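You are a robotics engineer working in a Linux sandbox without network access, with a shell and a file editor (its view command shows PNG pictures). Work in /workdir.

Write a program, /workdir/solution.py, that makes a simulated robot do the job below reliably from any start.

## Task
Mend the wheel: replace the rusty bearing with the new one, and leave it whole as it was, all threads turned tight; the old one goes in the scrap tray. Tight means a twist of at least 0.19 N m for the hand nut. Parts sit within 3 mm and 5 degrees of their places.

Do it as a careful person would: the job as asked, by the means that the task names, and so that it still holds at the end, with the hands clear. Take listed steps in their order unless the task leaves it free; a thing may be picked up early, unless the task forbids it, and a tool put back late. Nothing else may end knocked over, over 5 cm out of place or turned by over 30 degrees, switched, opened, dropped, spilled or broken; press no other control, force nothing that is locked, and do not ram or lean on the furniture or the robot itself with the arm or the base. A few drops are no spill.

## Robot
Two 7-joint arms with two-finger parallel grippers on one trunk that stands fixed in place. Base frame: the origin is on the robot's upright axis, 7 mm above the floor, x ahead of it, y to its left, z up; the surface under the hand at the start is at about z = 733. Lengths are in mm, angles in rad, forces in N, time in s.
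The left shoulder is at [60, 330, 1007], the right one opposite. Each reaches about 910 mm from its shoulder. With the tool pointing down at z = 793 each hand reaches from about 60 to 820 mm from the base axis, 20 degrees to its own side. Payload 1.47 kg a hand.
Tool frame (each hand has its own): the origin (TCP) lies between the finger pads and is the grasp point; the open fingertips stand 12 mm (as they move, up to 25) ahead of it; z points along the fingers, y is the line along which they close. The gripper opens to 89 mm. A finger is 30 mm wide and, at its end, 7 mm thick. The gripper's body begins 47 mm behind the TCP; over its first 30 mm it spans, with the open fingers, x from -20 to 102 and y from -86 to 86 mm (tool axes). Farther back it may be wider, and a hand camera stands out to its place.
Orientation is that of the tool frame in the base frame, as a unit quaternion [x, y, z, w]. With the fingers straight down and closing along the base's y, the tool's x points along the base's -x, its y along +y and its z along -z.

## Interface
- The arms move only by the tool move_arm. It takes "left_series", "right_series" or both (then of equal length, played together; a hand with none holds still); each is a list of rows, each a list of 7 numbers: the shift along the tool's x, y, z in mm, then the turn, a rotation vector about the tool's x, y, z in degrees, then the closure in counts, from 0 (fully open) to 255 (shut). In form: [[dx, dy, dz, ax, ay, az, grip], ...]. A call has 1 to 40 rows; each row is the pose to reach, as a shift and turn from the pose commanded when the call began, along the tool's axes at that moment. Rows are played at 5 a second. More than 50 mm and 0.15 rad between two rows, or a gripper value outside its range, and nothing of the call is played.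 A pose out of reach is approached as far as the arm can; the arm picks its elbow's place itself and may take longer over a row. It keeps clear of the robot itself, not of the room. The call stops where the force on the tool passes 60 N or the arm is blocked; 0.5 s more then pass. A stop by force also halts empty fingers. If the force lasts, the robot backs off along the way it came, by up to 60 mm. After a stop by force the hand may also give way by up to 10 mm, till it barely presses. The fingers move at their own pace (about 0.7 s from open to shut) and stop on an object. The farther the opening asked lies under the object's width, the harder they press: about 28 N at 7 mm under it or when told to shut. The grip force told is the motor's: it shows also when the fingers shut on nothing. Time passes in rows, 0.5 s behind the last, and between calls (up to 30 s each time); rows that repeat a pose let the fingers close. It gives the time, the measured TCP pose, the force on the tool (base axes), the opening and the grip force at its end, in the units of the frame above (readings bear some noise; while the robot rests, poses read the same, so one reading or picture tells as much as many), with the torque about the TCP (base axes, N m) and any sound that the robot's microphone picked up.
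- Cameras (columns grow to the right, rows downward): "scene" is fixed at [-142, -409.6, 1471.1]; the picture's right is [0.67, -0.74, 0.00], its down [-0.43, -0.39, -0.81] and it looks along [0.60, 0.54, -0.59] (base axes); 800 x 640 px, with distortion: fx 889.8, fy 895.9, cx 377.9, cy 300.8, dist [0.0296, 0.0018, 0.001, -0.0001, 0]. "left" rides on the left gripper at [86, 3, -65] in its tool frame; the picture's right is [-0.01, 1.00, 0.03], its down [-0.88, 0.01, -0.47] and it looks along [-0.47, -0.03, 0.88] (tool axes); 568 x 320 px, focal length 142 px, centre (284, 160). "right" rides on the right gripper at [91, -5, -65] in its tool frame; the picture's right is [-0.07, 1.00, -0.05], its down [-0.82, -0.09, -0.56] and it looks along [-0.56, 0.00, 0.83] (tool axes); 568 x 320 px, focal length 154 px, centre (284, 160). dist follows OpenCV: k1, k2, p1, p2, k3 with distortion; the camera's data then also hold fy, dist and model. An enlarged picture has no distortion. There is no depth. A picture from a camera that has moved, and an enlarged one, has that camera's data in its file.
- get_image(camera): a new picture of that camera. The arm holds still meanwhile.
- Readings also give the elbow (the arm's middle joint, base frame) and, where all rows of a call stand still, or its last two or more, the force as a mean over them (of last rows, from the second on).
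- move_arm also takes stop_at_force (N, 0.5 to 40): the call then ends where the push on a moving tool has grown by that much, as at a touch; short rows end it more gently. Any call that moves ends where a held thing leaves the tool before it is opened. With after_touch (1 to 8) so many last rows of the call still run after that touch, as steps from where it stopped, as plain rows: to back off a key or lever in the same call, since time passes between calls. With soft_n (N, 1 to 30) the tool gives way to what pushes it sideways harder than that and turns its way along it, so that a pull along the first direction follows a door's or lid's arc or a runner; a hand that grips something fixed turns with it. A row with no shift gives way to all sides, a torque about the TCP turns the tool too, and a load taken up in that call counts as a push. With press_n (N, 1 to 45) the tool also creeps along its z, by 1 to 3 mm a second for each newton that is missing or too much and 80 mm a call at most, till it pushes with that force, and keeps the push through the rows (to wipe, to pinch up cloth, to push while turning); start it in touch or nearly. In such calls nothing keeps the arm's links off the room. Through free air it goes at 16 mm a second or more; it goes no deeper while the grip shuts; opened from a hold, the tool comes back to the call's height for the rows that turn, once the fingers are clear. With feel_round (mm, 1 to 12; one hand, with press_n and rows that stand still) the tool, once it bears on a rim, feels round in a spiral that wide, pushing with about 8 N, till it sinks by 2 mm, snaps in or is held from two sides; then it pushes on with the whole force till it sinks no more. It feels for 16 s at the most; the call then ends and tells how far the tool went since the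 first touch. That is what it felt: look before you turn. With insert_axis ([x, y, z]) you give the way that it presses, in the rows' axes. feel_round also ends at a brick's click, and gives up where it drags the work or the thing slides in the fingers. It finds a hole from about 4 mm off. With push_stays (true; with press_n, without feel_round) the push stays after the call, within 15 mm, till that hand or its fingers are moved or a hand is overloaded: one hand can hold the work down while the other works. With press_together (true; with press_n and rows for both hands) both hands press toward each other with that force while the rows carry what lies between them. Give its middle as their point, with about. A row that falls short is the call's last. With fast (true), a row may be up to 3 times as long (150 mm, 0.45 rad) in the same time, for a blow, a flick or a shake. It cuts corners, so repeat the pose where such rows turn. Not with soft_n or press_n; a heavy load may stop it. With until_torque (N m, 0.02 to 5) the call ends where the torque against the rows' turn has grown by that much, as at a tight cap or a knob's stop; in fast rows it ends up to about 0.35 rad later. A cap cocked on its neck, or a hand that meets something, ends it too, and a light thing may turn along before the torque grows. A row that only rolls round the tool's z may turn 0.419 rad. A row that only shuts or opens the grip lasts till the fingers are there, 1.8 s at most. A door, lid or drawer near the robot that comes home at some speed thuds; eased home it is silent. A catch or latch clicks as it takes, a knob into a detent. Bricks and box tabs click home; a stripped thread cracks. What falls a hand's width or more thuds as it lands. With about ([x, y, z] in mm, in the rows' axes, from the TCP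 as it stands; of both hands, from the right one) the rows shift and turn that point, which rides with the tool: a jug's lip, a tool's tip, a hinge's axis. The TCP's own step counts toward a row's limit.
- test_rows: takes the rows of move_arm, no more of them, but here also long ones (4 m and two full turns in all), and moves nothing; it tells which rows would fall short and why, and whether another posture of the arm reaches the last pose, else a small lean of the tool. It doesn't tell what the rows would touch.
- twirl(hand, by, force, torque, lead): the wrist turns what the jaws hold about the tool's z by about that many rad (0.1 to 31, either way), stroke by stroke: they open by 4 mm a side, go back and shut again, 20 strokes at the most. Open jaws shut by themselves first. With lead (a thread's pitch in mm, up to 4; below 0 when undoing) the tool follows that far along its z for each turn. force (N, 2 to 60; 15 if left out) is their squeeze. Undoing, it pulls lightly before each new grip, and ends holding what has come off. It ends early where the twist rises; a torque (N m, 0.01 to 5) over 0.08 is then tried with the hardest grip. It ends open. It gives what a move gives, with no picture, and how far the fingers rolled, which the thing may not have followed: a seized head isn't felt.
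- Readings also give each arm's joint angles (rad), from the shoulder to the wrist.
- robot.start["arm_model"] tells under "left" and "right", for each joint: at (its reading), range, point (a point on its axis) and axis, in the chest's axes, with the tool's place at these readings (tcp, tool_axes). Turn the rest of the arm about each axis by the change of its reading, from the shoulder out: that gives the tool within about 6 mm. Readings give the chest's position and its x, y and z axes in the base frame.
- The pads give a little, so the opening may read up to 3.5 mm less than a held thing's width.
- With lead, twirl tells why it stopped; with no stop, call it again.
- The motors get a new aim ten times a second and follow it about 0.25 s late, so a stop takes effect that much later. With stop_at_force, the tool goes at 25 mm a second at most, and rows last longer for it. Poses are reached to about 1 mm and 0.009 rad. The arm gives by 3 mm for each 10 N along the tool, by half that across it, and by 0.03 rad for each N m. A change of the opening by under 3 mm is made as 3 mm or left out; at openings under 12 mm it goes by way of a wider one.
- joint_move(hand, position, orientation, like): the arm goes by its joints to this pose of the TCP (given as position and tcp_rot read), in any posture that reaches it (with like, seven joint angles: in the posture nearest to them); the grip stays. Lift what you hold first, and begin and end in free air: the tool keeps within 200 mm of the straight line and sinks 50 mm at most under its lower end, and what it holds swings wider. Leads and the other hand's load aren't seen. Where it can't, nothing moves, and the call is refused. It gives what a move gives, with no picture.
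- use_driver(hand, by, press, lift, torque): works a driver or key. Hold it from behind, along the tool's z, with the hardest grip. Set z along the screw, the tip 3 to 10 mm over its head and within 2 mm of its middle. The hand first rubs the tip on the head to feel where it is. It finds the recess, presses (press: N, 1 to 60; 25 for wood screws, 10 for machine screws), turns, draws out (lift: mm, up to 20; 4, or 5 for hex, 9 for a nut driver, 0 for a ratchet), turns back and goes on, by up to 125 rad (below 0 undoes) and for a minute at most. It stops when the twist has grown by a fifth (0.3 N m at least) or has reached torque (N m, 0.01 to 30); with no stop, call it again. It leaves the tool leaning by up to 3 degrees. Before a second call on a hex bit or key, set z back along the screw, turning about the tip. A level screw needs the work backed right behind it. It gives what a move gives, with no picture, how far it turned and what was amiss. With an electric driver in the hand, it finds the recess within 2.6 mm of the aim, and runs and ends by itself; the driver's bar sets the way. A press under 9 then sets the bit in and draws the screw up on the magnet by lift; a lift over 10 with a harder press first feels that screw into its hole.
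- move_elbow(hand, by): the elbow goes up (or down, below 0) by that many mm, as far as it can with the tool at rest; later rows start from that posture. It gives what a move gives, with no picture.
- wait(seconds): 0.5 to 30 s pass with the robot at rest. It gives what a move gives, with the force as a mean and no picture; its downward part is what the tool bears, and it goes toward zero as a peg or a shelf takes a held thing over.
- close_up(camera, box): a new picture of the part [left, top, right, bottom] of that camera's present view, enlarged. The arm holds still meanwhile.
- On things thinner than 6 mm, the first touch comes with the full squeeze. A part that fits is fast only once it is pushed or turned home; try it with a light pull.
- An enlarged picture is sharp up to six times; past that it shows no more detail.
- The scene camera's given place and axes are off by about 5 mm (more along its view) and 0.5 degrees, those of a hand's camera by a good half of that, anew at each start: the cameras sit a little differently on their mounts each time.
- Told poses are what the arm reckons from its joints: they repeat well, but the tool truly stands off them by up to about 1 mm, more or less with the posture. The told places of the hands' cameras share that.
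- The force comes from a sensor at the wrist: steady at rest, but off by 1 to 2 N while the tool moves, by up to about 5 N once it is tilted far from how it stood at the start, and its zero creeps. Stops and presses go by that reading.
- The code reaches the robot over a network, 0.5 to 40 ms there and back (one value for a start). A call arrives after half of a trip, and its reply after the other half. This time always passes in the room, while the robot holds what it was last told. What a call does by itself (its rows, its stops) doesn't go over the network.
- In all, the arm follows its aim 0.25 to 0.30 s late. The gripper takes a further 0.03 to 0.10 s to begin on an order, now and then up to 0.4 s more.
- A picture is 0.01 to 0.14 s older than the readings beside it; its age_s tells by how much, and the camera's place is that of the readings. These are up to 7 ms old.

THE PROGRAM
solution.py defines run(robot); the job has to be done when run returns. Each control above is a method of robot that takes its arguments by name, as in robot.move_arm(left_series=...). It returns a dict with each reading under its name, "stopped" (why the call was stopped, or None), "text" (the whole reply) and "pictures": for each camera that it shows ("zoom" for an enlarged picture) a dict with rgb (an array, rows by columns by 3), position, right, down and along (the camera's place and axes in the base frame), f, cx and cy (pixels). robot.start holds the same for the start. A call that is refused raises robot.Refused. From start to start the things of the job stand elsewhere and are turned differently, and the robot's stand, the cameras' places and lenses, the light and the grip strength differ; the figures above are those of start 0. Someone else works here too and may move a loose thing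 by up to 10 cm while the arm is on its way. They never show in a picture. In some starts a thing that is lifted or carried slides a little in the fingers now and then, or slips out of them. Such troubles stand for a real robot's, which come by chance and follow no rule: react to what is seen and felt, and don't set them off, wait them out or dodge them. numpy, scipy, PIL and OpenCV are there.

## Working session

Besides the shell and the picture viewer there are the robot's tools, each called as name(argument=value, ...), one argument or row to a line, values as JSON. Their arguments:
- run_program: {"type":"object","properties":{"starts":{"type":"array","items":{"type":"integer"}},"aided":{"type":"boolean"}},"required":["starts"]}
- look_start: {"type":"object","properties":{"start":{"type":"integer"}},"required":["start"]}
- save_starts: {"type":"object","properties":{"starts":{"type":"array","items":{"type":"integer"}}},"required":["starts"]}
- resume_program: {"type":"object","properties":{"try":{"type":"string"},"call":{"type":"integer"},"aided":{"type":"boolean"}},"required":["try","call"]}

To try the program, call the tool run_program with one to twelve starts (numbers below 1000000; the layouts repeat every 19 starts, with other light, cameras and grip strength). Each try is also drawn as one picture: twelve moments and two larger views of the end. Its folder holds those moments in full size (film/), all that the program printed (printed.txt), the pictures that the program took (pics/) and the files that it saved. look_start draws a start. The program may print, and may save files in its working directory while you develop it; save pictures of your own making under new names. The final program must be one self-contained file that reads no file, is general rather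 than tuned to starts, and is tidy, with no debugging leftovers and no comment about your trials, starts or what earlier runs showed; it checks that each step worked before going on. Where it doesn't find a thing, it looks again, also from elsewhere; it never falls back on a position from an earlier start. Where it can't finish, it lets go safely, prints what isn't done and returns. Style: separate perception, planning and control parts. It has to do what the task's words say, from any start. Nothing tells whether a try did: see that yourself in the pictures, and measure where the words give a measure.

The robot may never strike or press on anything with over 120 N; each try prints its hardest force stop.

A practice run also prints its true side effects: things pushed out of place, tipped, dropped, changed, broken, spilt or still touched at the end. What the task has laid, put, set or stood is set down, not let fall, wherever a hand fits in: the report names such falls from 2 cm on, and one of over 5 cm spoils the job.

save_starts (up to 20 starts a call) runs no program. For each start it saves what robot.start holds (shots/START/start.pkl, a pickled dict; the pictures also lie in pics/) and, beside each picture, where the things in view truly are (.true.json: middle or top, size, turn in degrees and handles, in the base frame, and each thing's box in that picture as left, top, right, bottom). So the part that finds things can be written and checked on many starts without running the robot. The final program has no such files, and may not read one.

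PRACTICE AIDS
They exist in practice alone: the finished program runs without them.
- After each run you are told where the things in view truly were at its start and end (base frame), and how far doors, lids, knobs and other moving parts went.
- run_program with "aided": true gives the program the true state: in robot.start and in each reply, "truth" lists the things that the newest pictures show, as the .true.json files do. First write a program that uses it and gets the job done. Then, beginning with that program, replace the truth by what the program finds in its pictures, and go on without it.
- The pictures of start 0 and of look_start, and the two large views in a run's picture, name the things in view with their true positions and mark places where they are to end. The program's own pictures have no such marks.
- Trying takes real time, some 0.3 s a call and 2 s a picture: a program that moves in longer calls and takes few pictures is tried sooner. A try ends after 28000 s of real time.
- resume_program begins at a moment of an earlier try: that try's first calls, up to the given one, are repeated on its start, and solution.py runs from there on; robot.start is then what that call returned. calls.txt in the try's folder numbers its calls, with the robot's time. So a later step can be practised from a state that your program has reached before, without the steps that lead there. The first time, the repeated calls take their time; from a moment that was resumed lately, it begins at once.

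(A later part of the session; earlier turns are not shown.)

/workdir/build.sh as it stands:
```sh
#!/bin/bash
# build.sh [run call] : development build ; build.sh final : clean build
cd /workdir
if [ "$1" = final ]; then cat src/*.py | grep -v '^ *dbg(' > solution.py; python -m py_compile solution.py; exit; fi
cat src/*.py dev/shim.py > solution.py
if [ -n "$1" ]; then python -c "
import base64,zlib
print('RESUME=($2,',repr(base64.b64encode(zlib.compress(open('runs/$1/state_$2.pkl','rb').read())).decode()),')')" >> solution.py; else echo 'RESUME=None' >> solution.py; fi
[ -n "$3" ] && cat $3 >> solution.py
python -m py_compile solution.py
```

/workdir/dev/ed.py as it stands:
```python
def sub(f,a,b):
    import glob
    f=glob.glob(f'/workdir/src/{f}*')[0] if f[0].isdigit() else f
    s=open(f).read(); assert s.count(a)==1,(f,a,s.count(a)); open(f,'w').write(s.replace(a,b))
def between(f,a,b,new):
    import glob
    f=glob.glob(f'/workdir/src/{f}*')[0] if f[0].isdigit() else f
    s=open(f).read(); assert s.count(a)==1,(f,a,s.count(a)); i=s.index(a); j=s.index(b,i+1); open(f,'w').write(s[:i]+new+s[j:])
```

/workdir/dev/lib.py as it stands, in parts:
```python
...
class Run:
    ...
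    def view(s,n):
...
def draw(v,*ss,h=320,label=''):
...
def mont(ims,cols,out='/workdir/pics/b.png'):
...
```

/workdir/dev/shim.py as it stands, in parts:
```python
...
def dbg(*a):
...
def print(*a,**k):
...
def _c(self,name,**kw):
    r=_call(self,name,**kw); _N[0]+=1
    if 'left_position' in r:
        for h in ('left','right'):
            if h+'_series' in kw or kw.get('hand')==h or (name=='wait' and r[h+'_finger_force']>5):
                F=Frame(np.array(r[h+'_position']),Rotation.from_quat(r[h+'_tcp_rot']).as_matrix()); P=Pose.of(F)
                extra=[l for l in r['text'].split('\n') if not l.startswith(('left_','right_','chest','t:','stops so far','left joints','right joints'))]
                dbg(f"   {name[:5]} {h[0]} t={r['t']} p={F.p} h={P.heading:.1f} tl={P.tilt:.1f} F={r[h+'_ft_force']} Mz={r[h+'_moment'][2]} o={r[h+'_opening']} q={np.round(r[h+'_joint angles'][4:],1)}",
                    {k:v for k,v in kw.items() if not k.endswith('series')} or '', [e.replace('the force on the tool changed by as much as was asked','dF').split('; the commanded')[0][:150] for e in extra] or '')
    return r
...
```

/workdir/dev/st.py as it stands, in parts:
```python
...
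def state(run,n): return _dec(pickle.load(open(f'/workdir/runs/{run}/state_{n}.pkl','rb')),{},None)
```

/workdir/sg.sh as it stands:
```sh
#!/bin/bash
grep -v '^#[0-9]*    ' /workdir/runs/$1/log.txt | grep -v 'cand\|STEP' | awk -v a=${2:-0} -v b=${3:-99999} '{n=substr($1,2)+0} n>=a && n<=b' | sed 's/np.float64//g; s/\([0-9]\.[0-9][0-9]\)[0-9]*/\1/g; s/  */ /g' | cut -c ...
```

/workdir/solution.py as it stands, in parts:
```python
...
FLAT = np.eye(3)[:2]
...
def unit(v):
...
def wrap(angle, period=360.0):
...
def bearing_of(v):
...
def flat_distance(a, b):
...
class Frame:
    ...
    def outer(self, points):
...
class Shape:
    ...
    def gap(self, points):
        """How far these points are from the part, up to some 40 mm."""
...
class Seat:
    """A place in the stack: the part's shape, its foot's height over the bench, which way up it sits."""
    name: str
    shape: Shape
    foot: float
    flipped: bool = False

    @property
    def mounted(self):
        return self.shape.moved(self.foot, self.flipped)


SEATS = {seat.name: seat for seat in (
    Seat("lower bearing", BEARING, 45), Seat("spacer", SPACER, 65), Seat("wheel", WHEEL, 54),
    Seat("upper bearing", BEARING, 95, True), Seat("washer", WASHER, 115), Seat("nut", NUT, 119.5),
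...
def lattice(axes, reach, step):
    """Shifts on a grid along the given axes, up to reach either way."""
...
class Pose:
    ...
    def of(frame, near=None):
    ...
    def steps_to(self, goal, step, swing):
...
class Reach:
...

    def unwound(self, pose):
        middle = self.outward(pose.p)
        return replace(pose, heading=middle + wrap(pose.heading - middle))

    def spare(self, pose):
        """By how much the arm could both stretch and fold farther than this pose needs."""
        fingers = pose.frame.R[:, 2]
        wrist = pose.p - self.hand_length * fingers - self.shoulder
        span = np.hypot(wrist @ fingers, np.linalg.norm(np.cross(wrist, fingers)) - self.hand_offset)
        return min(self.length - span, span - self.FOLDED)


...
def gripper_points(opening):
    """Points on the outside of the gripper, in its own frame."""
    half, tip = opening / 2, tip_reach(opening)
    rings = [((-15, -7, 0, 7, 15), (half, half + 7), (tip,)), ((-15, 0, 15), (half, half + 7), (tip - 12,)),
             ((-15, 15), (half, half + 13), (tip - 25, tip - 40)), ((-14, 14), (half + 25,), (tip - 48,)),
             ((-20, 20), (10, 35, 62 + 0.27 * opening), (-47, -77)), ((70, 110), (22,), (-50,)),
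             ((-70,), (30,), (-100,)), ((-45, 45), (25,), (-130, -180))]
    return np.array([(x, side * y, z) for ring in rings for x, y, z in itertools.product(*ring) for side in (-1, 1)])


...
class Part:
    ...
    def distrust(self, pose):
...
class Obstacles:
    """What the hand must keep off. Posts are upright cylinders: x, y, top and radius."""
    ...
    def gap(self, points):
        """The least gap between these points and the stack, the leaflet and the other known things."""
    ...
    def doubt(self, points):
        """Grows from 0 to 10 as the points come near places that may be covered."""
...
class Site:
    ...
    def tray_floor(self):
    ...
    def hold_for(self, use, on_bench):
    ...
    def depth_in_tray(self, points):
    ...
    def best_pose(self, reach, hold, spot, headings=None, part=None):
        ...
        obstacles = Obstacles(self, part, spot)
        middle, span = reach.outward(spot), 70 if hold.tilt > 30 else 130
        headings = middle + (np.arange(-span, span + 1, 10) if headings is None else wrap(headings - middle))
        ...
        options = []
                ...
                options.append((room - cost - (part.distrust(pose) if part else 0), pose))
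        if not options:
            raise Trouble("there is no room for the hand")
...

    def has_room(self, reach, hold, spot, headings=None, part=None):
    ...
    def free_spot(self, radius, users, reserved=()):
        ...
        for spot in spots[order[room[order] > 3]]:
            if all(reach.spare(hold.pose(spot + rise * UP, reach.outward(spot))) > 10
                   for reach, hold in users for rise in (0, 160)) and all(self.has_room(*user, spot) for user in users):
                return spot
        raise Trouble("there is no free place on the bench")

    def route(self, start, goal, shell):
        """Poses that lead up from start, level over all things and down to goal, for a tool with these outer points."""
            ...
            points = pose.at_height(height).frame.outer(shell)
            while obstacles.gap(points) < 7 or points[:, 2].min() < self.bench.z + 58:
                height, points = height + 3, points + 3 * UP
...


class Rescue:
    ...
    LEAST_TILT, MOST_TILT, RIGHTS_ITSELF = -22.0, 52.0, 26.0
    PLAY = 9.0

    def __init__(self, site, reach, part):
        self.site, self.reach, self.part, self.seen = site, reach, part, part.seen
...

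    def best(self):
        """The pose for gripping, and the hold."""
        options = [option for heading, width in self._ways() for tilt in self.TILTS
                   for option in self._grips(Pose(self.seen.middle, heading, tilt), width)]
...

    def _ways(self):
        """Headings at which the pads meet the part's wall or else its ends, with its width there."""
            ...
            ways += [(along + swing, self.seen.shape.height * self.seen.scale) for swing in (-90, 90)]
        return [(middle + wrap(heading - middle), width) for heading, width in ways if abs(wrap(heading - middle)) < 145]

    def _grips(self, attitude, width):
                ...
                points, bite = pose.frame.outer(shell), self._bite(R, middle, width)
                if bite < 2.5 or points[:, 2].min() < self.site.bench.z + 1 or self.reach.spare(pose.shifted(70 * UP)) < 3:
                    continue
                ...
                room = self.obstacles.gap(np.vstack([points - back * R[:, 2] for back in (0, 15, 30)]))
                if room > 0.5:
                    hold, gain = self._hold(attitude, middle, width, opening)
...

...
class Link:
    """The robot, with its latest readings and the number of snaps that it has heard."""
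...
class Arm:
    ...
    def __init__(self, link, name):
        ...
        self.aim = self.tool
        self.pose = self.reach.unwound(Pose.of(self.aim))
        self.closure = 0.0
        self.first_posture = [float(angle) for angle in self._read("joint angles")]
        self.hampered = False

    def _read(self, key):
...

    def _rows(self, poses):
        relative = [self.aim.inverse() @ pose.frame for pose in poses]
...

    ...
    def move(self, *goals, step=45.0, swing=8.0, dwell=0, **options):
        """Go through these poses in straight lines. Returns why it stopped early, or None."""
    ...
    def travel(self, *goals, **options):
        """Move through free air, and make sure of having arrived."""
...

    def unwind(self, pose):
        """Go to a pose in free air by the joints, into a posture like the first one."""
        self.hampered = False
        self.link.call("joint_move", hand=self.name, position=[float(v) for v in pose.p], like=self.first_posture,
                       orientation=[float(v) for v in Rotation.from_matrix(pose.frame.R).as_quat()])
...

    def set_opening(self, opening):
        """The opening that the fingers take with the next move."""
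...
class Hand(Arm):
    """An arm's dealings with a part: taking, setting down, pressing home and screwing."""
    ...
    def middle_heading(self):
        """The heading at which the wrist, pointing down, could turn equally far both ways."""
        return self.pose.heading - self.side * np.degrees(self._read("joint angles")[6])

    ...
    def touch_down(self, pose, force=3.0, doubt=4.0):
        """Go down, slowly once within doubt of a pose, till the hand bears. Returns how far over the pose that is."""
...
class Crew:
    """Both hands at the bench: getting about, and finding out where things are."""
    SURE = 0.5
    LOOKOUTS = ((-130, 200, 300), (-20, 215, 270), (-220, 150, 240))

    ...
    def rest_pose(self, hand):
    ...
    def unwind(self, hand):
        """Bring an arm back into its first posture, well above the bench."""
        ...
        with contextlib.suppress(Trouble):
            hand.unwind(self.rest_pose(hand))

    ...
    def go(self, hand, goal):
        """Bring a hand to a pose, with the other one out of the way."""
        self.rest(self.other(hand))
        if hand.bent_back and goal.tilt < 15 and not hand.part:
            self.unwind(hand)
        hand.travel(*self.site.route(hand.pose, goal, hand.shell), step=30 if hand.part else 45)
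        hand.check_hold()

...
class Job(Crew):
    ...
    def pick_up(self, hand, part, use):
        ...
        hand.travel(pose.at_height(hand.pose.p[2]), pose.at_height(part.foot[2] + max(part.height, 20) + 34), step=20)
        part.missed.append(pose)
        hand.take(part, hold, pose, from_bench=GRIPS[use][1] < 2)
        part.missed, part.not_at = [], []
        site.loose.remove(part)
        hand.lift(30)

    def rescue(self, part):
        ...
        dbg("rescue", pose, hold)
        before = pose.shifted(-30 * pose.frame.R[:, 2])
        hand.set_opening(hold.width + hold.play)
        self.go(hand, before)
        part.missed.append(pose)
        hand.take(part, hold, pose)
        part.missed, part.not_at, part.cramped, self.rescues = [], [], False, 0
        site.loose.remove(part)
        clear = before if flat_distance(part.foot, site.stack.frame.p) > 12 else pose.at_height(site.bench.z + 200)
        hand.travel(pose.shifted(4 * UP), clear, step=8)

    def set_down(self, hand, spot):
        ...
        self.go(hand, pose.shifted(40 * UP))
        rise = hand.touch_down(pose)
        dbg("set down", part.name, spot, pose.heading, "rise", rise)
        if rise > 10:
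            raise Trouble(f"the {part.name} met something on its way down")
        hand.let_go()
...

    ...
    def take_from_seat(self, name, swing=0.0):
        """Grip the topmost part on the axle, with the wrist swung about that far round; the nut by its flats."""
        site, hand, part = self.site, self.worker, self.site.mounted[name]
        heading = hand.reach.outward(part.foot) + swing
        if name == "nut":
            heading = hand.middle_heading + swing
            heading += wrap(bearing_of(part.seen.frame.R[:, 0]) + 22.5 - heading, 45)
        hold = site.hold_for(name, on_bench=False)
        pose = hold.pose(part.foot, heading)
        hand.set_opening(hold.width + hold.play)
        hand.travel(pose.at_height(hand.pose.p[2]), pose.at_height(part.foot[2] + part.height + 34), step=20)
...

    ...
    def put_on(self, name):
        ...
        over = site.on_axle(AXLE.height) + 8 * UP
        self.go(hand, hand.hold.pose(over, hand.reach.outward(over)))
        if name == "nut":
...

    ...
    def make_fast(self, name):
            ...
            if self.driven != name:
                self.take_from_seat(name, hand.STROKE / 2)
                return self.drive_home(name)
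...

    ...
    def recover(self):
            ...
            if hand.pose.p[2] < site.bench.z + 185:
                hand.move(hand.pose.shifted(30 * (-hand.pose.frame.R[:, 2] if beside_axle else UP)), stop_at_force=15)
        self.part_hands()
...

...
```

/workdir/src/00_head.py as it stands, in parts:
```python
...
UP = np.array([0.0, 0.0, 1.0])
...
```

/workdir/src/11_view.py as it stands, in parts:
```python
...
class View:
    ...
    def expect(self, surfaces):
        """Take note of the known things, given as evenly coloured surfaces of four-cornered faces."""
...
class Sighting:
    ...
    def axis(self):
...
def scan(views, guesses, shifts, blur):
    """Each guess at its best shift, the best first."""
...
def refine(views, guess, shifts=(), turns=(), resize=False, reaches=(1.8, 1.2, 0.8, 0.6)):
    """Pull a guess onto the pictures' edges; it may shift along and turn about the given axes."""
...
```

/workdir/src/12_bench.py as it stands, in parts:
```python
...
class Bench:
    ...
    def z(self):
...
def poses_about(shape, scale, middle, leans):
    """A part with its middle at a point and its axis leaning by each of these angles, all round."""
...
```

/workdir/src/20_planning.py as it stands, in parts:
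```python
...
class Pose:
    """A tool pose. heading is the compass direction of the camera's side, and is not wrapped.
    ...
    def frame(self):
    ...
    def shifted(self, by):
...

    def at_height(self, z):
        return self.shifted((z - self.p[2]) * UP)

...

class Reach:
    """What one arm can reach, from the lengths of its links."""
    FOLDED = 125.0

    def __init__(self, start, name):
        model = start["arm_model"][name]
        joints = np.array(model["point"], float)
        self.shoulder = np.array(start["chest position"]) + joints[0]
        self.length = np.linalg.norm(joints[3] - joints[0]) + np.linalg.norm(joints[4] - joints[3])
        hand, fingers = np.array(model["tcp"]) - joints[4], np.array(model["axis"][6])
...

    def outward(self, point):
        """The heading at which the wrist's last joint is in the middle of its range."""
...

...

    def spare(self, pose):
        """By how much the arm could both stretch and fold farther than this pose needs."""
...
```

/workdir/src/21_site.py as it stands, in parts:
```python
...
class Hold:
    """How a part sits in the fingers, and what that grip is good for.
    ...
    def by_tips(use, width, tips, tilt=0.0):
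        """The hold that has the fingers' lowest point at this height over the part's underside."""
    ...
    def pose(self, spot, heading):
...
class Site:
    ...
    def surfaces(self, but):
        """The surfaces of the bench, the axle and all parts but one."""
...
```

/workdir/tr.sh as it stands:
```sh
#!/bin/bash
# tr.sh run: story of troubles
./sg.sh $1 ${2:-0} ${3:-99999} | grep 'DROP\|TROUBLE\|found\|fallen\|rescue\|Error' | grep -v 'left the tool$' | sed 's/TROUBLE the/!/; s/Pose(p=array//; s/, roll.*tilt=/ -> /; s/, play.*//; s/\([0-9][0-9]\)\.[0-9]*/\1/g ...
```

```bash
cd /workdir && python - <<'E'
import pickle,glob,json
exec(open('/workdir/dev/lib.py').read())
s=pickle.load(open('shots/0/start.pkl','rb'))
R={n:Reach(s,n) for n in('left','right')}
hold=Hold.by_tips('x',43,-2,40)
for n in range(19):
    th=[t for f in glob.glob(f'shots/{n}/pics/*.true.json') for t in json.load(open(f))['things']]
    w=next(t for t in th if t['name']=='tyred wheel'); c=np.array(w['centre'],float); foot=np.array([*c[:2],c[2]-79])
    b=[t['centre'] for t in th if t['name']=='bearing' and t['centre'][2]<770][:1]; tr=[t['centre'] for t in th if 'tray' in t['name'] and 'centre' in t][:1]
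    name=max(R,key=lambda k:R[k].spare(Pose(foot+130*UP,0))); r=R[name]; side=1 if name=='left' else -1
    print(n,name[0],foot,b,tr,[int(r.spare(hold.pose(foot+160*UP,r.outward(foot)+a))) for a in (0,45,70,90,110)])
E
```

```text
0 l [492.  56. 733.] [[311.0, -7.0, 743.0]] [[447.0, -78.0, 749.0]] [170, 225, 232, 173, 117]
1 l [505. 116. 731.] [[361.0, -77.0, 742.0]] [[464.0, -34.0, 748.0]] [152, 207, 249, 190, 134]
2 l [613.   7. 737.] [[438.0, 132.0, 751.0]] [[542.0, -107.0, 755.0]] [225, 174, 110, 52, -4]
3 l [613.  33. 730.] [[390.0, -25.0, 742.0]] [[516.0, 100.0, 748.0]] [238, 188, 124, 65, 8]
4 l [542.  52. 746.] [[658.0, -30.0, 756.0]] [[408.0, 23.0, 761.0]] [217, 253, 188, 129, 72]
5 l [564.  67. 740.] [[413.0, -165.0, 750.0]] [[409.0, 1.0, 754.0]] [228, 243, 178, 119, 62]
6 l [690.  72. 741.] [[512.0, 58.0, 752.0]] [] [184, 135, 71, 13, -43]
7 l [483.  36. 733.] [[362.0, -114.0, 747.0]] [[483.0, -96.0, 754.0]] [174, 228, 229, 170, 114]
8 l [501.   9. 734.] [[298.0, -112.0, 746.0]] [[496.0, -147.0, 751.0]] [204, 257, 200, 142, 85]
9 l [525.  94. 742.] [[438.0, -41.0, 752.0]] [[559.0, -20.0, 757.0]] [182, 236, 221, 162, 106]
10 r [558. -26. 740.] [[499.0, -149.0, 751.0]] [[378.0, -201.0, 757.0]] [242, 229, 164, 105, 48]
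11 l [534.  43. 734.] [[455.0, -111.0, 744.0]] [[559.0, -99.0, 748.0]] [212, 258, 192, 133, 77]
12 l [536.  79. 744.] [[395.0, -51.0, 755.0]] [[531.0, -95.0, 761.0]] [198, 252, 205, 146, 90]Traceback (most recent call last):
  File "<stdin>", line 8, in <module>
StopIteration
```

```bash
cd /workdir && python - <<'E'
exec(open('/workdir/dev/ed.py').read())
sub('/workdir/dev/shim.py',"q={np.round(r[h+'_joint angles'][4:],1)}","q={np.round(r[h+'_joint angles'],1)}")
sub('30',"""        self.pose = self.reach.unwound(Pose.of(self.aim))
""","""        self.pose = Pose.of(self.aim, near=Pose(UP, self.reach.outward(self.aim.p) + self.wrist_turn))
""")
sub('30',"""    @property
    def bent_back(self):""","""    @property
    def wrist_turn(self):
        \"\"\"By how much the wrist's last joint has turned the heading from the middle of its range.\"\"\"
        return self.side * np.degrees(self._read("joint angles")[6])

    @property
    def bent_back(self):""")
sub('31',"""self.pose.heading - self.side * np.degrees(self._read("joint angles")[6])""","self.pose.heading - self.wrist_turn")
between('20',"    def unwound(self, pose):","    def spare(","")
sub('40',"self.take_from_seat(name, hand.STROKE / 2)","self.take_from_seat(name, Hand.STROKE / 2)")
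E
cat > dev/names.py <<'E'
# undefined globals, unused locals / attributes / functions
import ast,sys,builtins,symtable,re
src=open(sys.argv[1]).read(); tree=ast.parse(src); top=symtable.symtable(src,'f','exec')
G={s.get_name() for s in top.get_symbols() if s.is_assigned() or s.is_imported() or s.is_namespace()}|set(dir(builtins))
def walk(t):
    for s in t.get_symbols():
        if s.is_global() and s.is_referenced() and s.get_name() not in G: print('undefined',s.get_name(),'in',t.get_name())
    for c in t.get_children(): walk(c)
walk(top)
for f in ast.walk(tree):
    if isinstance(f,ast.FunctionDef):
        st={n.id for n in ast.walk(f) if isinstance(n,ast.Name) and isinstance(n.ctx,ast.Store)}|{a.arg for a in f.args.args}
        ld={n.id for n in ast.walk(f) if isinstance(n,ast.Name) and isinstance(n.ctx,ast.Load)}
        for n in st-ld-{'_','self','cls'}: print('unused',n,'in',f.name)
loads={n.id for n in ast.walk(tree) if isinstance(n,ast.Name) and isinstance(n.ctx,ast.Load)}|{n.attr for n in ast.walk(tree) if isinstance(n,ast.Attribute) and isinstance(n.ctx,ast.Load)}
defs={n.name for n in ast.walk(tree) if isinstance(n,(ast.FunctionDef,ast.ClassDef))}|{n.attr for n in ast.walk(tree) if isinstance(n,ast.Attribute) and isinstance(n.ctx,ast.Store)}|{n.id for n in ast.walk(tree) if isinstance(n,ast.Name) and isinstance(n.ctx,ast.Store)}
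print('never used:',sorted(d for d in defs-loads if not d.startswith('__') and d not in('_','run')))
import numpy,cv2,scipy.ndimage,itertools,contextlib
from scipy.spatial.transform import Rotation
known=set().union(*[dir(x) for x in (numpy,numpy.linalg,numpy.ndarray,cv2,scipy.ndimage,itertools,contextlib,Rotation,list,dict,str)])
print('unknown attrs:',sorted({n.attr for n in ast.walk(tree) if isinstance(n,ast.Attribute)}-defs-known))
print('long lines:',sum(len(l)>125 for l in src.split('\n')))
E
./build.sh final; python dev/names.py solution.py
./build.sh; cat >> solution.py <<'E'
def run(robot):
    link=Link(robot); L=Hand(link,'left'); R=Hand(link,'right')
    R.travel(Pose(np.array([300,-480,1048.]),-32)); L.travel(Pose(np.array([300,480,1048.]),32))
    for rep,step in ((0,20),(1,8)):
        L.unwind(Pose(np.array([300,480,1048.]),32))
        L.travel(Pose(np.array([484,36,922.]),-35)); L.set_opening(40)
        L.travel(Pose(np.array([480,38,922.]),-35,40),Pose(np.array([480,38,837.]),-35,40),step=20)
        L.travel(Pose(np.array([480,38,907.]),-35,40),step=8)
        for p in L.pose.steps_to(Pose(np.array([482,-96,911.]),15,40),step,step*0.4): L.move(p)
        L.move(Pose(np.array([482,-96,840.]),15,40)); L.move(Pose(np.array([482,-96,990.]),15,40))
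    dbg(robot.start['arm_model']['left']['axis'])
E
```

```text
unused eye in outline
unused shift in has_slid
never used: ['SURE', 'shift']
unknown attrs: ['Refused']
long lines: 2
```

run_program(
  starts=[6],
)

```text
start 6: the program ran to its end; ended at 66 s after 40 calls; force stops 0; side effects: none; picture: runs/021_start6/film.png
truly, at the start (base frame, mm): bearing middle [512.0, 58.0, 752.0], turned 39.0 degrees; tyred wheel middle [690.0, 72.0, 820.0], turned -89.0 degrees; bearing middle [690.0, 72.0, 844.0], turned -89.0 degrees; thrust washer middle [690.0, 72.0, 856.0], turned -89.0 degrees; hand nut middle [690.0, 72.0, 865.0], turned 47.0 degrees; axle cap middle [690.0, 72.0, 881.0], turned -89.0 degrees; scrap tray top [720.0, -71.0, 746.0], turned -26.0 degrees
truly, at the end (base frame, mm): bearing middle [512.0, 58.0, 752.0], turned 39.0 degrees; tyred wheel middle [690.0, 72.0, 820.0], turned -89.0 degrees; bearing middle [690.0, 72.0, 844.0], turned -89.0 degrees; thrust washer middle [690.0, 72.0, 856.0], turned -89.0 degrees; hand nut middle [690.0, 72.0, 865.0], turned 47.0 degrees; axle cap middle [690.0, 72.0, 881.0], turned -89.0 degrees; scrap tray top [720.0, -71.0, 746.0], turned -26.0 degrees; scrap tray middle [720.0, -71.0, 758.0], turned -26.0 degrees; wood block middle [612.0, 163.0, 750.0], turned -144.0 degrees
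```

```bash
cd /workdir && sed 's/ F=.*q=/ q=/; s/{.*//; s/  */ /g; s/move_ l//' runs/021_start6/log.txt | cut -c1-200 | sed -n '3,17p;20,42p'
```

```text
#3  t=11.3 p=[ 307.6 417.8 1063.9] h=-14.9 tl=0.1 q=[ 0.1 -0.8 -0.3 2.4 -0.2 1.5 -0.4] 
#4  t=13.1 p=[ 300.2 479.9 1047.4] h=31.9 tl=0.0 q=[-0.2 -0.7 -0.2 2.4 -0.2 1.4 0.2] 
#5 joint l t=14.8 p=[ 300.3 480.2 1047.9] h=31.9 tl=-0.2 q=[-1.1 -0.7 0.4 2.4 0.3 1.5 -0.3] 
#6  t=18.5 p=[484.6 37.9 920.1] h=-35.0 tl=0.0 q=[-1.5 -0.5 1.9 1.9 0.5 1.1 -0.3] 
#7  t=22.0 p=[480.3 38.1 836. ] h=-34.9 tl=39.9 q=[ 0.1 0.3 0.6 2.6 0.5 -0.4 -0.5] 
#8  t=24.4 p=[479.9 38.6 906.3] h=-34.8 tl=39.8 q=[ 0.1 0. 0.7 2.6 0.5 -0.1 -0.4] 
#9  t=26.7 p=[479.5 17.7 907.1] h=-27.8 tl=40.0 q=[ 2.1 0.2 -1.4 2.6 0.2 -0.1 0.1] 
#10  t=27.6 p=[479.9 -1.3 907.8] h=-21.0 tl=39.9 q=[ 2.1 0.3 -1.3 2.5 0.3 -0.1 0.2] 
#11  t=28.4 p=[480.5 -20.3 909.2] h=-13.7 tl=40.0 q=[ 2.1 0.5 -1.3 2.4 0.4 0.1 0.4] 
#12  t=29.3 p=[480.5 -39.4 909. ] h=-6.4 tl=39.7 q=[ 2.1 0.6 -1.3 2.3 0.4 0.2 0.5] 
#13  t=30.2 p=[481.4 -58.3 910. ] h=0.6 tl=39.7 q=[ 2.1 0.8 -1.3 2.2 0.5 0.4 0.7] 
#14  t=31.3 p=[481.7 -77.7 910.3] h=7.9 tl=39.7 q=[ 2.1 0.9 -1.3 2. 0.5 0.5 0.8] 
#15  t=32.1 p=[481.9 -96.6 910.8] h=14.8 tl=39.7 q=[ 2.1 1. -1.3 1.9 0.5 0.7 1. ] 
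#16  t=33.2 p=[481.5 -96.2 839.5] h=14.8 tl=39.9 q=[ 2. 1.1 -1.2 1.9 0.5 0.6 1. ] 
#17  t=34.6 p=[481.1 -96.2 990.1] h=14.9 tl=39.9 q=[ 2.1 0.9 -1.5 1.8 0.4 0.8 0.9] 
#20  t=46.1 p=[479.3 38.1 836.8] h=-35.0 tl=39.9 q=[ 0.1 0.3 0.6 2.6 0.5 -0.4 -0.5] 
#21  t=48.4 p=[479.3 36.7 906.7] h=-34.8 tl=39.8 q=[-0. 0. 0.7 2.6 0.5 -0.1 -0.4] 
#22  t=50.4 p=[479.5 29.8 908.6] h=-32.8 tl=41.1 q=[ 0.8 0. -0. 2.5 0.9 -0.2 -0.7] 
#23  t=51.3 p=[479.2 22.5 909.3] h=-30.3 tl=42.2 q=[ 0.8 0.1 -0. 2.5 0.9 -0.2 -0.7] 
#24  t=52.3 p=[478.8 14.4 909.4] h=-27.4 tl=42.3 q=[ 1.2 0.1 -0.3 2.4 1.4 -0.2 -1.1] 
#25  t=53.2 p=[478.5 7. 910.9] h=-24.3 tl=42.3 q=[ 1.1 0.2 -0.2 2.2 1.8 -0.3 -1.3] 
#26  t=54.0 p=[478.5 -1.1 910. ] h=-21.3 tl=41.7 q=[ 1.1 0.2 -0.1 2.2 1.9 -0.3 -1.4] 
#27  t=54.9 p=[478.8 -8.9 911. ] h=-18.4 tl=41.7 q=[ 1.1 0.3 -0.1 2.1 2. -0.4 -1.4] 
#28  t=55.8 p=[479.3 -16.9 912.2] h=-15.4 tl=41.7 q=[ 1.1 0.3 -0.1 2. 2. -0.5 -1.5] 
#29  t=56.6 p=[478.8 -24.2 912.4] h=-12.9 tl=41.2 q=[ 1.1 0.3 -0.1 2. 2.1 -0.5 -1.5] 
#30  t=57.3 p=[478.9 -32.2 913. ] h=-9.6 tl=41.3 q=[ 1.1 0.4 -0.1 1.9 2.1 -0.6 -1.4] 
#31  t=58.2 p=[478.2 -40.2 914.3] h=-6.8 tl=41.3 q=[ 1.1 0.4 -0. 1.8 2.1 -0.6 -1.4] 
#32  t=58.9 p=[478.3 -48.2 914.7] h=-3.9 tl=41.3 q=[ 1.1 0.5 -0. 1.8 2.2 -0.7 -1.4] 
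#33  t=59.7 p=[477.9 -55.8 915.2] h=-1.0 tl=40.9 q=[ 1.1 0.5 -0. 1.7 2.2 -0.7 -1.4] 
#34  t=60.6 p=[478.2 -64.2 915.2] h=2.1 tl=41.1 q=[ 1.1 0.6 0. 1.6 2.2 -0.8 -1.4] 
#35  t=61.3 p=[478.1 -72.6 915.4] h=5.1 tl=40.8 q=[ 1.1 0.6 0. 1.5 2.3 -0.9 -1.4] 
#36  t=62.0 p=[478.2 -79.6 916.2] h=8.0 tl=40.4 q=[ 1.1 0.7 -0. 1.4 2.3 -0.9 -1.4] 
#37  t=62.8 p=[477.6 -87.2 916.8] h=10.9 tl=40.5 q=[ 1.1 0.7 -0. 1.3 2.3 -1. -1.4] 
#38  t=63.6 p=[477.5 -96. 917.9] h=14.0 tl=40.5 q=[ 1.1 0.8 0. 1.2 2.4 -1.1 -1.4] 
#39  t=64.7 p=[479.2 -98.4 846.9] h=14.0 tl=40.5 q=[ 1.1 0.9 -0. 1.2 2.3 -1. -1.3] 
#40  t=66.0 p=[476.4 -91.6 996.2] h=14.0 tl=40.4 q=[ 1.1 0.8 0.1 1. 2.4 -1.2 -1.6] 
#40 [[0.0, 0.0, -1.0], [0.8831, 0.4691, 0.0], [0.2794, -0.5261, -0.8032], [0.6543, 0.7166, -0.2417], [-0.7471, 0.662, -0.06], [0.6631, 0.7485, 0.0004], [-0.0006, 0.0, 1.0]]
```

```bash
cd /workdir && ./build.sh; cat >> solution.py <<'E'
def run(robot):
    link=Link(robot); L=Hand(link,'left'); R=Hand(link,'right')
    def P(x,y,z,sw=0,tl=0,H=L): p=np.array([x,y,z],float); return Pose(p,H.reach.outward(p)+sw,tl)
    R.travel(P(300,-480,1048,H=R))
    for mode in (0,1):
        if mode: L.first_posture=[0,-0.4,0,2.2,0,1.5,0]; L.travel(P(300,480,1048)); L.unwind(P(404,243,1035,0,40))
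        else: L.travel(P(404,243,1035,0,40))
        for p in (P(423,103,800),P(534,43,920,-110),P(534,43,920,110),P(534,43,920),P(404,243,1035,0,40),P(534,43,920),P(559,-99,850,-30),P(534,43,920),P(300,480,1048),P(534,43,920),P(559,-99,850,-30),P(300,145,850),P(482,36,920),P(482,36,920,-60,40),P(482,36,830,-60,40),P(482,36,920,-60,40),P(482,-96,920,-60,40),P(482,-96,830,-60,40),P(310,-7,830,-70,40),P(482,36,920,-60,40),P(482,36,920)):
            L.move(p)
    dbg(robot.test_rows(left_series=[[0,0,-30,0,0,0,0]]))
E
```

```text
(no output)
```

run_program(
  starts=[6],
)

```text
start 6: the program ran to its end; ended at 123 s after 51 calls; force stops 0; side effects: none; picture: runs/022_start6/film.png
truly, at the start (base frame, mm): bearing middle [512.0, 58.0, 752.0], turned 39.0 degrees; tyred wheel middle [690.0, 72.0, 820.0], turned -89.0 degrees; bearing middle [690.0, 72.0, 844.0], turned -89.0 degrees; thrust washer middle [690.0, 72.0, 856.0], turned -89.0 degrees; hand nut middle [690.0, 72.0, 865.0], turned 47.0 degrees; axle cap middle [690.0, 72.0, 881.0], turned -89.0 degrees; scrap tray top [720.0, -71.0, 746.0], turned -26.0 degrees
truly, at the end (base frame, mm): bearing middle [512.0, 58.0, 752.0], turned 39.0 degrees; tyred wheel middle [690.0, 72.0, 820.0], turned -89.0 degrees; bearing middle [690.0, 72.0, 844.0], turned -89.0 degrees; thrust washer middle [690.0, 72.0, 856.0], turned -89.0 degrees; hand nut middle [690.0, 72.0, 865.0], turned 47.0 degrees; axle cap middle [690.0, 72.0, 881.0], turned -89.0 degrees; scrap tray top [720.0, -71.0, 746.0], turned -26.0 degrees; wood block middle [612.0, 163.0, 750.0], turned -144.0 degrees; scrap tray middle [720.0, -71.0, 758.0], turned -26.0 degrees
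```

```bash
cd /workdir && sed 's/ F=.*q=/ q=/; s/{.*//; s/  */ /g; s/move_ l//; s/\([0-9][0-9]\)\.[0-9]*\([] ]\)/\1\2/2g' runs/022_start6/log.txt | cut -c1-190 | sed -n '2,60p'; tail -1 runs/022_start6/log.txt | cut -c1-300
```

```text
#2 move_ r t=6.5 p=[ 300.2 -480 1047] h=-32 tl=-0.4 q=[-0.2 -0.7 -0.2 2.4 -0.1 1.4 0.2] 
#3  t=11.2 p=[ 400 241 1039] h=-21 tl=38 q=[ 0.2 -1. 0. 2.8 0.2 0.6 -0.3] 
#4  t=12.1 p=[ 404 243 1034] h=-14 tl=40 q=[ 0.1 -1. 0.1 2.9 0.2 0.5 -0.2] 
#5  t=14.2 p=[423 103 799] h=-32 tl=-0.1 q=[ 0.2 0.2 0.4 2.4 -0.1 0.6 0.1] 
#6  t=17.5 p=[534 43 919] h=-141 tl=-0.1 q=[ 0. 0.4 0.6 1.8 -0.2 1.1 -1.8] 
#7  t=22.3 p=[534 43 919] h=23 tl=-0.0 q=[ 0.4 0.3 0.2 1.8 -0.1 1.1 1. ] 
#8  t=24.2 p=[534 43 920] h=79 tl=-0.1 q=[ 0.5 0.3 0.1 1.8 -0. 1.1 1.9] 
#9  t=27.6 p=[533 42 920] h=-31 tl=-0.1 q=[ 0.3 0.3 0.3 1.8 -0.1 1.1 0.1] 
#10  t=29.4 p=[ 403 242 1034] h=-14 tl=40 q=[ 0.2 -1. 0.1 2.9 0.1 0.5 -0.1] 
#11  t=31.9 p=[533 43 921] h=-31 tl=-0.0 q=[ 0.3 0.3 0.3 1.8 -0.1 1.1 0.1] 
#12  t=34.4 p=[558 -97 849] h=-70 tl=-0.1 q=[ 0.4 0.8 0.4 1.3 -0.3 1.1 -0.4] 
#13  t=36.7 p=[534 42 919] h=-31 tl=0.1 q=[ 0.3 0.3 0.3 1.8 -0.1 1.1 0.1] 
#14  t=40.4 p=[ 299 479 1047] h=32 tl=-0.2 q=[-0.3 -0.7 -0.2 2.4 -0.1 1.4 0.1] 
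#15  t=44.1 p=[534 43 921] h=-31 tl=-0.0 q=[ 0.2 0.3 0.3 1.8 -0.1 1.1 0.1] 
#16  t=45.8 p=[558 -98 849] h=-70 tl=0.2 q=[ 0.4 0.8 0.4 1.3 -0.3 1.1 -0.4] 
#17  t=48.0 p=[299 146 850] h=-37 tl=0.1 q=[ 0.3 -0.4 0.4 2.8 0.2 0.8 -0.2] 
#18  t=50.3 p=[481 35 920 ] h=-34 tl=-0.1 q=[ 0.2 0.2 0.5 1.9 -0.1 1. 0.1] 
#19  t=53.0 p=[481 36 920] h=-95 tl=40 q=[-0.1 0.1 0.5 2.2 0.9 0.8 -1.9] 
#20  t=54.1 p=[481 35 830] h=-95 tl=40 q=[-0. 0.3 0.5 2.2 1. 0.6 -2.1] 
#21  t=56.0 p=[481 36 919] h=-95 tl=40 q=[-0.1 0.1 0.5 2.2 0.9 0.8 -1.9] 
#22  t=57.9 p=[482 -95 919] h=-104 tl=40 q=[ 0.1 0.4 0.5 1.9 0.7 0.8 -1.7] 
#23  t=59.9 p=[481 -96 829] h=-105 tl=39 q=[ 0.2 0.6 0.5 1.9 0.7 0.6 -1.8] 
#24  t=61.5 p=[309 -6.6 830 ] h=-123 tl=39 q=[-0.1 0.1 0.7 2.5 0.9 0.8 -2.2] 
#25  t=63.8 p=[481 35 919] h=-95 tl=39 q=[-0.2 0.1 0.6 2.2 0.9 0.8 -1.9] 
#26  t=66.4 p=[481 35 919] h=-34 tl=-0.1 q=[ 0.1 0.2 0.5 1.9 -0.1 1. 0.1] 
#27  t=70.1 p=[ 300 479 1048] h=32 tl=-0.1 q=[-0.5 -0.7 -0.1 2.4 -0. 1.4 0. ] 
#28 joint l t=72.5 p=[ 404 243 1034] h=-13 tl=39 q=[-0.3 -1.1 0.5 2.8 0.8 0.7 -0.5] 
#29  t=74.7 p=[423 102 800] h=-32 tl=-0.1 q=[-0.5 0.3 1. 2.4 -0.4 0.6 0.3] 
#30  t=78.2 p=[533 42 920] h=-141 tl=0.0 q=[-0.4 0.7 1.3 1.7 -0.7 1.3 -1.5] 
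#31  t=83.0 p=[533 42 920] h=23 tl=-0.2 q=[-0.1 0.4 0.8 1.8 -0.3 1.1 1.2] 
#32  t=84.9 p=[533 41 921] h=78 tl=0.1 q=[ 0. 0.4 0.6 1.8 -0.2 1.1 2.1] 
#33  t=88.2 p=[533 42 920] h=-31 tl=0.0 q=[-0.2 0.5 0.9 1.8 -0.4 1.1 0.3] 
#34  t=90.1 p=[ 403 243 1035] h=-14 tl=40 q=[-0.2 -1. 0.4 2.8 0.7 0.7 -0.5] 
#35  t=92.0 p=[533 42 920] h=-31 tl=0.1 q=[-0.3 0.5 1. 1.8 -0.4 1.1 0.3] 
#36  t=93.9 p=[557 -99 849] h=-70 tl=-0.1 q=[ 0.2 1. 0.8 1.2 -0.7 1.2 -0.2] 
#37  t=95.6 p=[533 43 920] h=-31 tl=0.0 q=[-0.2 0.5 0.9 1.8 -0.4 1.1 0.3] 
#38  t=98.5 p=[ 300 481 1048 ] h=31 tl=0.2 q=[-0.9 -0.7 0.3 2.4 0.2 1.4 -0.2] 
#39  t=102.2 p=[532 43 920] h=-31 tl=0.1 q=[-0.3 0.5 1. 1.8 -0.5 1.1 0.3] 
#40  t=104.5 p=[558 -98 851] h=-70 tl=0.1 q=[ 0.2 1. 0.9 1.2 -0.7 1.3 -0.2] 
#41  t=106.8 p=[300 146 851] h=-37 tl=0.3 q=[-1.6 0.6 2.2 2.8 -0.7 0.9 0.5] 
#42  t=108.4 p=[482 36 922] h=-35 tl=0.1 q=[-0.4 0.4 1.2 1.9 -0.4 1.1 0.3] 
#43  t=111.7 p=[480 35 921] h=-95 tl=40 q=[-1. 1. 1.5 2.2 -0.5 0.7 -0.9] 
#44  t=112.8 p=[481 35 830] h=-95 tl=40 q=[-0.9 1. 1.3 2.3 -0.7 0.5 -0.9] 
#45  t=114.0 p=[480 35 921] h=-95 tl=39 q=[-1. 1. 1.5 2.2 -0.5 0.7 -0.9] 
#46  t=115.1 p=[481 -96 920] h=-105 tl=39 q=[-0.5 1. 1.4 1.9 -0.5 0.7 -0.9] 
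#47  t=116.2 p=[480 -97 831] h=-105 tl=39 q=[-0.4 1.1 1.2 1.9 -0.6 0.6 -0.9] 
#48  t=117.8 p=[308 -6. 830] h=-123 tl=39 q=[-0.9 1.1 1.4 2.5 -0.7 0.6 -1.1] 
#49  t=120.1 p=[480 35 920] h=-95 tl=39 q=[-1. 1. 1.5 2.2 -0.5 0.7 -0.9] 
#50  t=122.6 p=[480 35 920] h=-35 tl=-0.2 q=[-0.4 0.4 1.1 1.9 -0.4 1.1 0.3] 
#50 
#50 {'stopped': None, 'text': 'every row is in reach', 'every row is in reach': '', 'pictures': {}}
```

```bash
cd /workdir && python - <<'E'
exec(open('/workdir/dev/ed.py').read())
between('20',"class Reach:","        self.shoulder =",'''class Reach:
    """What one arm can reach, from the lengths of its links."""
    FOLDED, LEAST_BEND = 125.0, 55.0

    def __init__(self, start, name):
        model = start["arm_model"][name]
        joints = np.array(model["point"], float)
''')
s=open('src/20_planning.py').read()
s=s[:s.index("        self.length =")]+'''        self.upper_arm, self.forearm = np.linalg.norm(joints[[3, 4]] - joints[[0, 3]], axis=1)
        hand, fingers = np.array(model["tcp"]) - joints[4], np.array(model["axis"][6])
        self.hand_length = abs(hand @ fingers)
        self.hand_offset = np.linalg.norm(np.cross(hand, fingers))

    def outward(self, point):
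        """The heading at which the wrist's last joint is in the middle of its range."""
        return bearing_of(point - self.shoulder)

    def easy_heading(self, point, tilt):
        """A slanted tool is turned across the robot's front, as the arm lurches when its wrist is straight."""
        return self.outward(point) - np.sign(self.shoulder[1]) * 1.5 * max(tilt, 0)

    def spare(self, pose):
        """By how much the arm could stretch, fold and straighten its wrist farther than this pose needs."""
        fingers = pose.frame.R[:, 2]
        wrist = pose.p - self.hand_length * fingers - self.shoulder
        span = np.hypot(wrist @ fingers, np.linalg.norm(np.cross(wrist, fingers)) - self.hand_offset)
        bend = np.linalg.norm(wrist - self.forearm * fingers) - self.upper_arm - self.hand_offset
        return min(self.upper_arm + self.forearm - span, span - self.FOLDED, bend - self.LEAST_BEND)

    def allows(self, pose, margin=2.0):
        """Whether the arm can come down to this pose from above."""
        return (abs(pose.heading - self.outward(pose.p)) < 146 - 1.2 * max(pose.tilt, 0)
                and all(self.spare(pose.shifted(rise * UP)) > margin for rise in (0, 140)))


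'''
open('src/20_planning.py','w').write(s)
between('21',"        middle, span = reach.outward(spot), 70","        if not options:",'''        middle = reach.easy_heading(spot, hold.tilt)
        headings = middle + wrap(np.arange(0, 360, 10) if headings is None else headings - middle)
        shell = gripper_points(hold.width + hold.play)
        options = []
        for pose in filter(reach.allows, (hold.pose(spot, heading) for heading in headings)):
            way_down = np.vstack([pose.frame.outer(shell) + rise * UP for rise in (0, 25, 50)])
            room = min(obstacles.gap(way_down), 18)
            if room > 0:
                cost = obstacles.doubt(way_down) + abs(pose.heading - middle) / (30 if hold.tilt > 30 else 65)
                options.append((room - cost - (part.distrust(pose) if part else 0), pose))
''')
sub('21',"""            if all(reach.spare(hold.pose(spot + rise * UP, reach.outward(spot))) > 10
                   for reach, hold in users for rise in (0, 160)) and all(self.has_room(*user, spot) for user in users):
""","""            if (all(reach.allows(hold.pose(spot, reach.easy_heading(spot, hold.tilt)), 12) for reach, hold in users)
                    and all(self.has_room(*user, spot) for user in users)):
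""")
sub('21',"((-70,), (30,), (-100,)), ((-45, 45), (25,), (-130, -180))]","((-70,), (10, 30), (-100,)), ((-45, 45), (8, 25), (-130, -180, -230))]")
sub('21',"""        return [(middle + wrap(heading - middle), width) for heading, width in ways if abs(wrap(heading - middle)) < 145]""",
"""        return [(middle + wrap(heading - middle), width) for heading, width in ways]""")
between('21',"        options = [option for heading, width in self._ways()","        if not options:",'''        attitudes = [(Pose(self.seen.middle, heading, tilt), width) for heading, width in self._ways() for tilt in self.TILTS]
        options = [option for attitude, width in attitudes if self.reach.allows(attitude.backed(20), 8)
                   for option in self._grips(attitude, width)]
''')
between('21',"                if bite < 2.5 or","                if room > 0.5:",'''                floor = self.site.tray_floor[2] if self.site.depth_in_tray(pose.p) > 0 else self.site.bench.z
                if bite < 2.5 or points[:, 2].min() < floor + 1:
                    continue
                room = self.obstacles.gap(np.vstack([points - back * R[:, 2] + rise * UP for back, rise in self.WAY_IN]))
''')
sub('21',"    PLAY = 9.0\n","    PLAY = 9.0\n    WAY_IN = ((30, 75), (30, 50), (30, 25), (30, 0), (15, 0), (0, 0))  # back along the fingers, and up\n")
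sub('20',"    def at_height(","""    def backed(self, by):
        return self.shifted(-by * self.frame.R[:, 2])

    def at_height(""")
sub('21',"    def route(self,",'''    def way_out(self, pose, shell):
        """The pose near this one to which a tool with these outer points gets, and from which it rises, most freely."""
        obstacles, points = Obstacles(self, near=pose.p), pose.frame.outer(shell)

        def room(way):
            shifts = [share * way for share in (0.2, 0.4, 0.7)] + [way + rise * UP for rise in (0, 20, 40, 60)]
            return sum(np.sqrt(np.clip(obstacles.gap(points + shift), 0, 9)) for shift in shifts) + way[2] / 40

        ways = [40 * unit(aside + rise * UP) for aside in unit(lattice(FLAT, 1, 1)) for rise in (0.1, 1, 4)]
        return pose.shifted(max(ways, key=room))

    def route(self,''')
sub('21',"while obstacles.gap(points) < 7 or","while obstacles.gap(points) < 12 or")
between('30',"    @property\n    def bent_back","    def _rows","")
sub('30',"        self.first_posture = [","        self.first_pose = self.pose\n        self.first_posture = [")
sub('30','''    def unwind(self, pose):
        """Go to a pose in free air by the joints, into a posture like the first one."""
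        self.hampered = False
''','''    def unwind(self):
        """Go back by the joints to the pose and posture that the arm had at first."""
        pose, self.hampered = self.first_pose, False
''')
sub('40',"            hand.unwind(self.rest_pose(hand))","            hand.unwind()")
sub('40',"""        if hand.bent_back and goal.tilt < 15 and not hand.part:
            self.unwind(hand)
""","")
sub('40',"    SURE = 0.5\n","")
sub('40',"""        before = pose.shifted(-30 * pose.frame.R[:, 2])
        hand.set_opening(hold.width + hold.play)
        self.go(hand, before)
        part.missed.append(pose)
""","""        part.missed.append(pose)
        hand.set_opening(hold.width + hold.play)
        self.go(hand, pose.backed(30))
""")
sub('40',"""        clear = before if flat_distance(part.foot, site.stack.frame.p) > 12 else pose.at_height(site.bench.z + 200)
        hand.travel(pose.shifted(4 * UP), clear, step=8)
""","""        on_axle = flat_distance(part.foot, site.stack.frame.p) < 12
        hand.travel(pose.at_height(site.bench.z + 200) if on_axle else site.way_out(pose, hand.shell), stop_at_force=25)
""")
sub('40',"""        rise = hand.touch_down(pose)
        dbg("set down", part.name, spot, pose.heading, "rise", rise)
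        if rise > 10:
""","""        dbg("set down", part.name, spot, pose.heading)
        if all(hand.touch_down(pose) > 10 for _ in range(2)):
""")
sub('40',"""        heading = hand.reach.outward(part.foot) + swing
        if name == "nut":""","""        hold = site.hold_for(name, on_bench=False)
        heading = hand.reach.easy_heading(part.foot, hold.tilt) + swing
        if name == "nut":""")
sub('40',"""        hold = site.hold_for(name, on_bench=False)
        pose = hold.pose(part.foot, heading)""","""        pose = hold.pose(part.foot, heading)""")
sub('40',"hand.hold.pose(over, hand.reach.outward(over))","hand.hold.pose(over, hand.reach.easy_heading(over, hand.hold.tilt))")
sub('40',"hand.move(hand.pose.shifted(30 * (-hand.pose.frame.R[:, 2] if beside_axle else UP)), stop_at_force=15)","hand.move(hand.pose.backed(30) if beside_axle else hand.pose.shifted(30 * UP), stop_at_force=15)")
E
./build.sh final; python dev/names.py solution.py; for r in runs/019* runs/020*; do grep -h ' fallen ' $r/log.txt | sed "s|^|${r#runs/} |; s/  */ /g" | cut -c1-150; done | wc -l; ./tr.sh 020_start2 | tail -32
```

```text
unused eye in outline
unused shift in has_slid
never used: []
unknown attrs: ['Refused']
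long lines: 3
19
#79 found new bearing [437 133 751] [0. 0. 1.] 0.90
#90 DROP cap
#92 ! left arm: the held thing left the tool 
#133 found cap [574 14 825] [ 0. 0. -1.] 0.90
#143 fallen cap [574 13 827] [ 0.2 -0.7 1.38] [ 0.0 -0.0 -1. ] 0.9 3
#143 rescue ([572, 13, 856]), heading=-7.65, tilt=-20 -> (-20), width=(24), pl
#148 ! left arm: None 
#217 DROP nut
#219 ! left arm: the held thing left the tool 
#293 DROP new bearing
#295 ! left arm: the held thing left the tool 
#375 found new bearing [497 45 757] [ 0.3 -0.8 -0.46] 0.65
#409 found cap [533 6.7 751 ] [-0.2 -0.2 0.95] 0.67
#419 fallen new bearing [497 45 759] [ 0.2 -0.2 2.2 ] [ 0.3 -0.7 -0.48] 0.6 3
#419 rescue ([493, 63, 773]), heading=103, tilt=-20 -> (40), width=(41), p
#440 fallen cap [534 6.1 752 ] [ 0.5 -0.5 0.7 ] [-0.1 0.1 0.97] 0.6 3
#440 rescue ([526, 5.56, 771]), heading=4.18, tilt=22 -> (15), width=(24)
#444 ! fingers shut to 19 mm, not 24 
#456 fallen cap [529 7.9 751] [-4.9 1.8 -0.55] [-0.1 0.1 0.98] 0.6 3
#456 rescue ([517, 7.1 , 768]), heading=-175, tilt=0 -> (5.61), width=(24)
#461 ! fingers shut to 19 mm, not 24 
#475 fallen cap [529 10 750] [ 0.2 2.2 -1.3 ] [-0.0 0.3 0.95] 0.6 3
#475 rescue ([524, 25, 769]), heading=-71, tilt=60 -> (41), width=(24), pl
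#636 ! cap is not where it was 
#644 found cap [489 0.0 751] [0. 0. 1.] 0.74
#648 ! cap is not where it was 
#656 found cap [488 -0.4 751] [0. 0. 1.] 0.73
#668 ! cap has slid in the fingers 
#686 ! cap has slid in the fingers 
#704 ! cap has slid in the fingers 
```

```bash
cd /workdir && cat > dev/fb.py <<'E'
exec(open('/workdir/dev/lib.py').read()); exec(open('/workdir/dev/st.py').read())
def cases(runs):
    for r in runs:
        R=Run(r); sts=sorted(int(f.split('_')[-1][:-4]) for f in glob.glob(R.d+'state_*.pkl'))
        for l in open(R.d+'log.txt'):
            m=re.match(r'#(\d+) fallen ([a-z ]+) \[',l)
            if not m: continue
            n=int(m[1]); s0=max(s for s in sts if s<n); j=state(r,s0); part=next(p for p in j.site.loose if p.name==m[2])
            ks=[k for k in sorted(R.by) if s0<k<=n][1::2]
            yield r,n,j,part,[R.view(k).expect(j.site.surfaces(part)) for k in ks]
E
python - <<'E'
exec(open('/workdir/dev/fb.py').read())
ims=[]
for r,n,j,part,views in cases(['020_start2']):
    if n<440: continue
    shape,scale,middle=part.seen.shape,j.site.scale,part.seen.middle
    shifts = (lattice(FLAT, 15, 3.0)[:, None] + lattice([UP], 12, 3.0)).reshape(-1, 3)
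    g=scan(views, poses_about(shape, scale, middle, range(0, 181, 18)), shifts, 1.5)
    out=[]
    for i,x in enumerate(g[:70]):
        y=scan(views,[x],lattice(np.eye(3),3,1.0),0.9)[0]; z=refine(views,y,np.eye(3),np.eye(3),reaches=(2.5,1.8,1.2,0.8)); out.append((z.score,i,x.score,y.score,z))
    out.sort(key=lambda o:-o[0]); print(n,j.site.bench.z)
    last=[]
    for o in out:
        if all(o[4].axis@l.axis<0.9 for l in last) and len(last)<4: last.append(o[4]); print('  ',np.round(o[:4],2),o[4].middle,o[4].axis)
    ims+=[draw(v,*last[:2],h=240) for v in views]
mont(ims,3)
E
```

```text
440 741.6
   [ 0.75 24.    0.62  0.69] [534.14   4.26 752.95] [-0.21 -0.97  0.1 ]
   [0.66 2.   0.81 0.78] [534.5    6.13 752.5 ] [-0.13  0.19  0.97]
   [ 0.65 10.    0.72  0.63] [534.17   6.62 753.23] [-0.19 -0.41  0.89]
   [ 0.63 58.    0.5   0.44] [534.97   8.19 752.61] [ 0.2   0.98 -0.03]
456 741.6
   [ 0.72 29.    0.61  0.69] [529.51   5.88 752.22] [ 0.04 -0.99  0.1 ]
   [0.65 2.   0.8  0.79] [529.61   7.96 751.95] [-0.11  0.16  0.98]
   [ 0.63 52.    0.53  0.54] [529.35   9.73 751.68] [-0.05  1.   -0.05]
   [0.62 0.   0.83 0.79] [529.52   7.7  749.32] [-0.09 -0.35  0.93]
475 741.6
   [ 0.68 52.    0.57  0.57] [529.85   9.55 753.01] [ 0.07 -0.99  0.14]
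   [0.65 3.   0.82 0.77] [529.85  10.17 750.66] [-0.04  0.31  0.95]
   [ 0.65 59.    0.54  0.54] [529.61  13.01 752.46] [-0.07  0.99 -0.11]
   [0.53 9.   0.78 0.71] [529.54  11.92 755.12] [-0.   -0.43  0.9 ]
```

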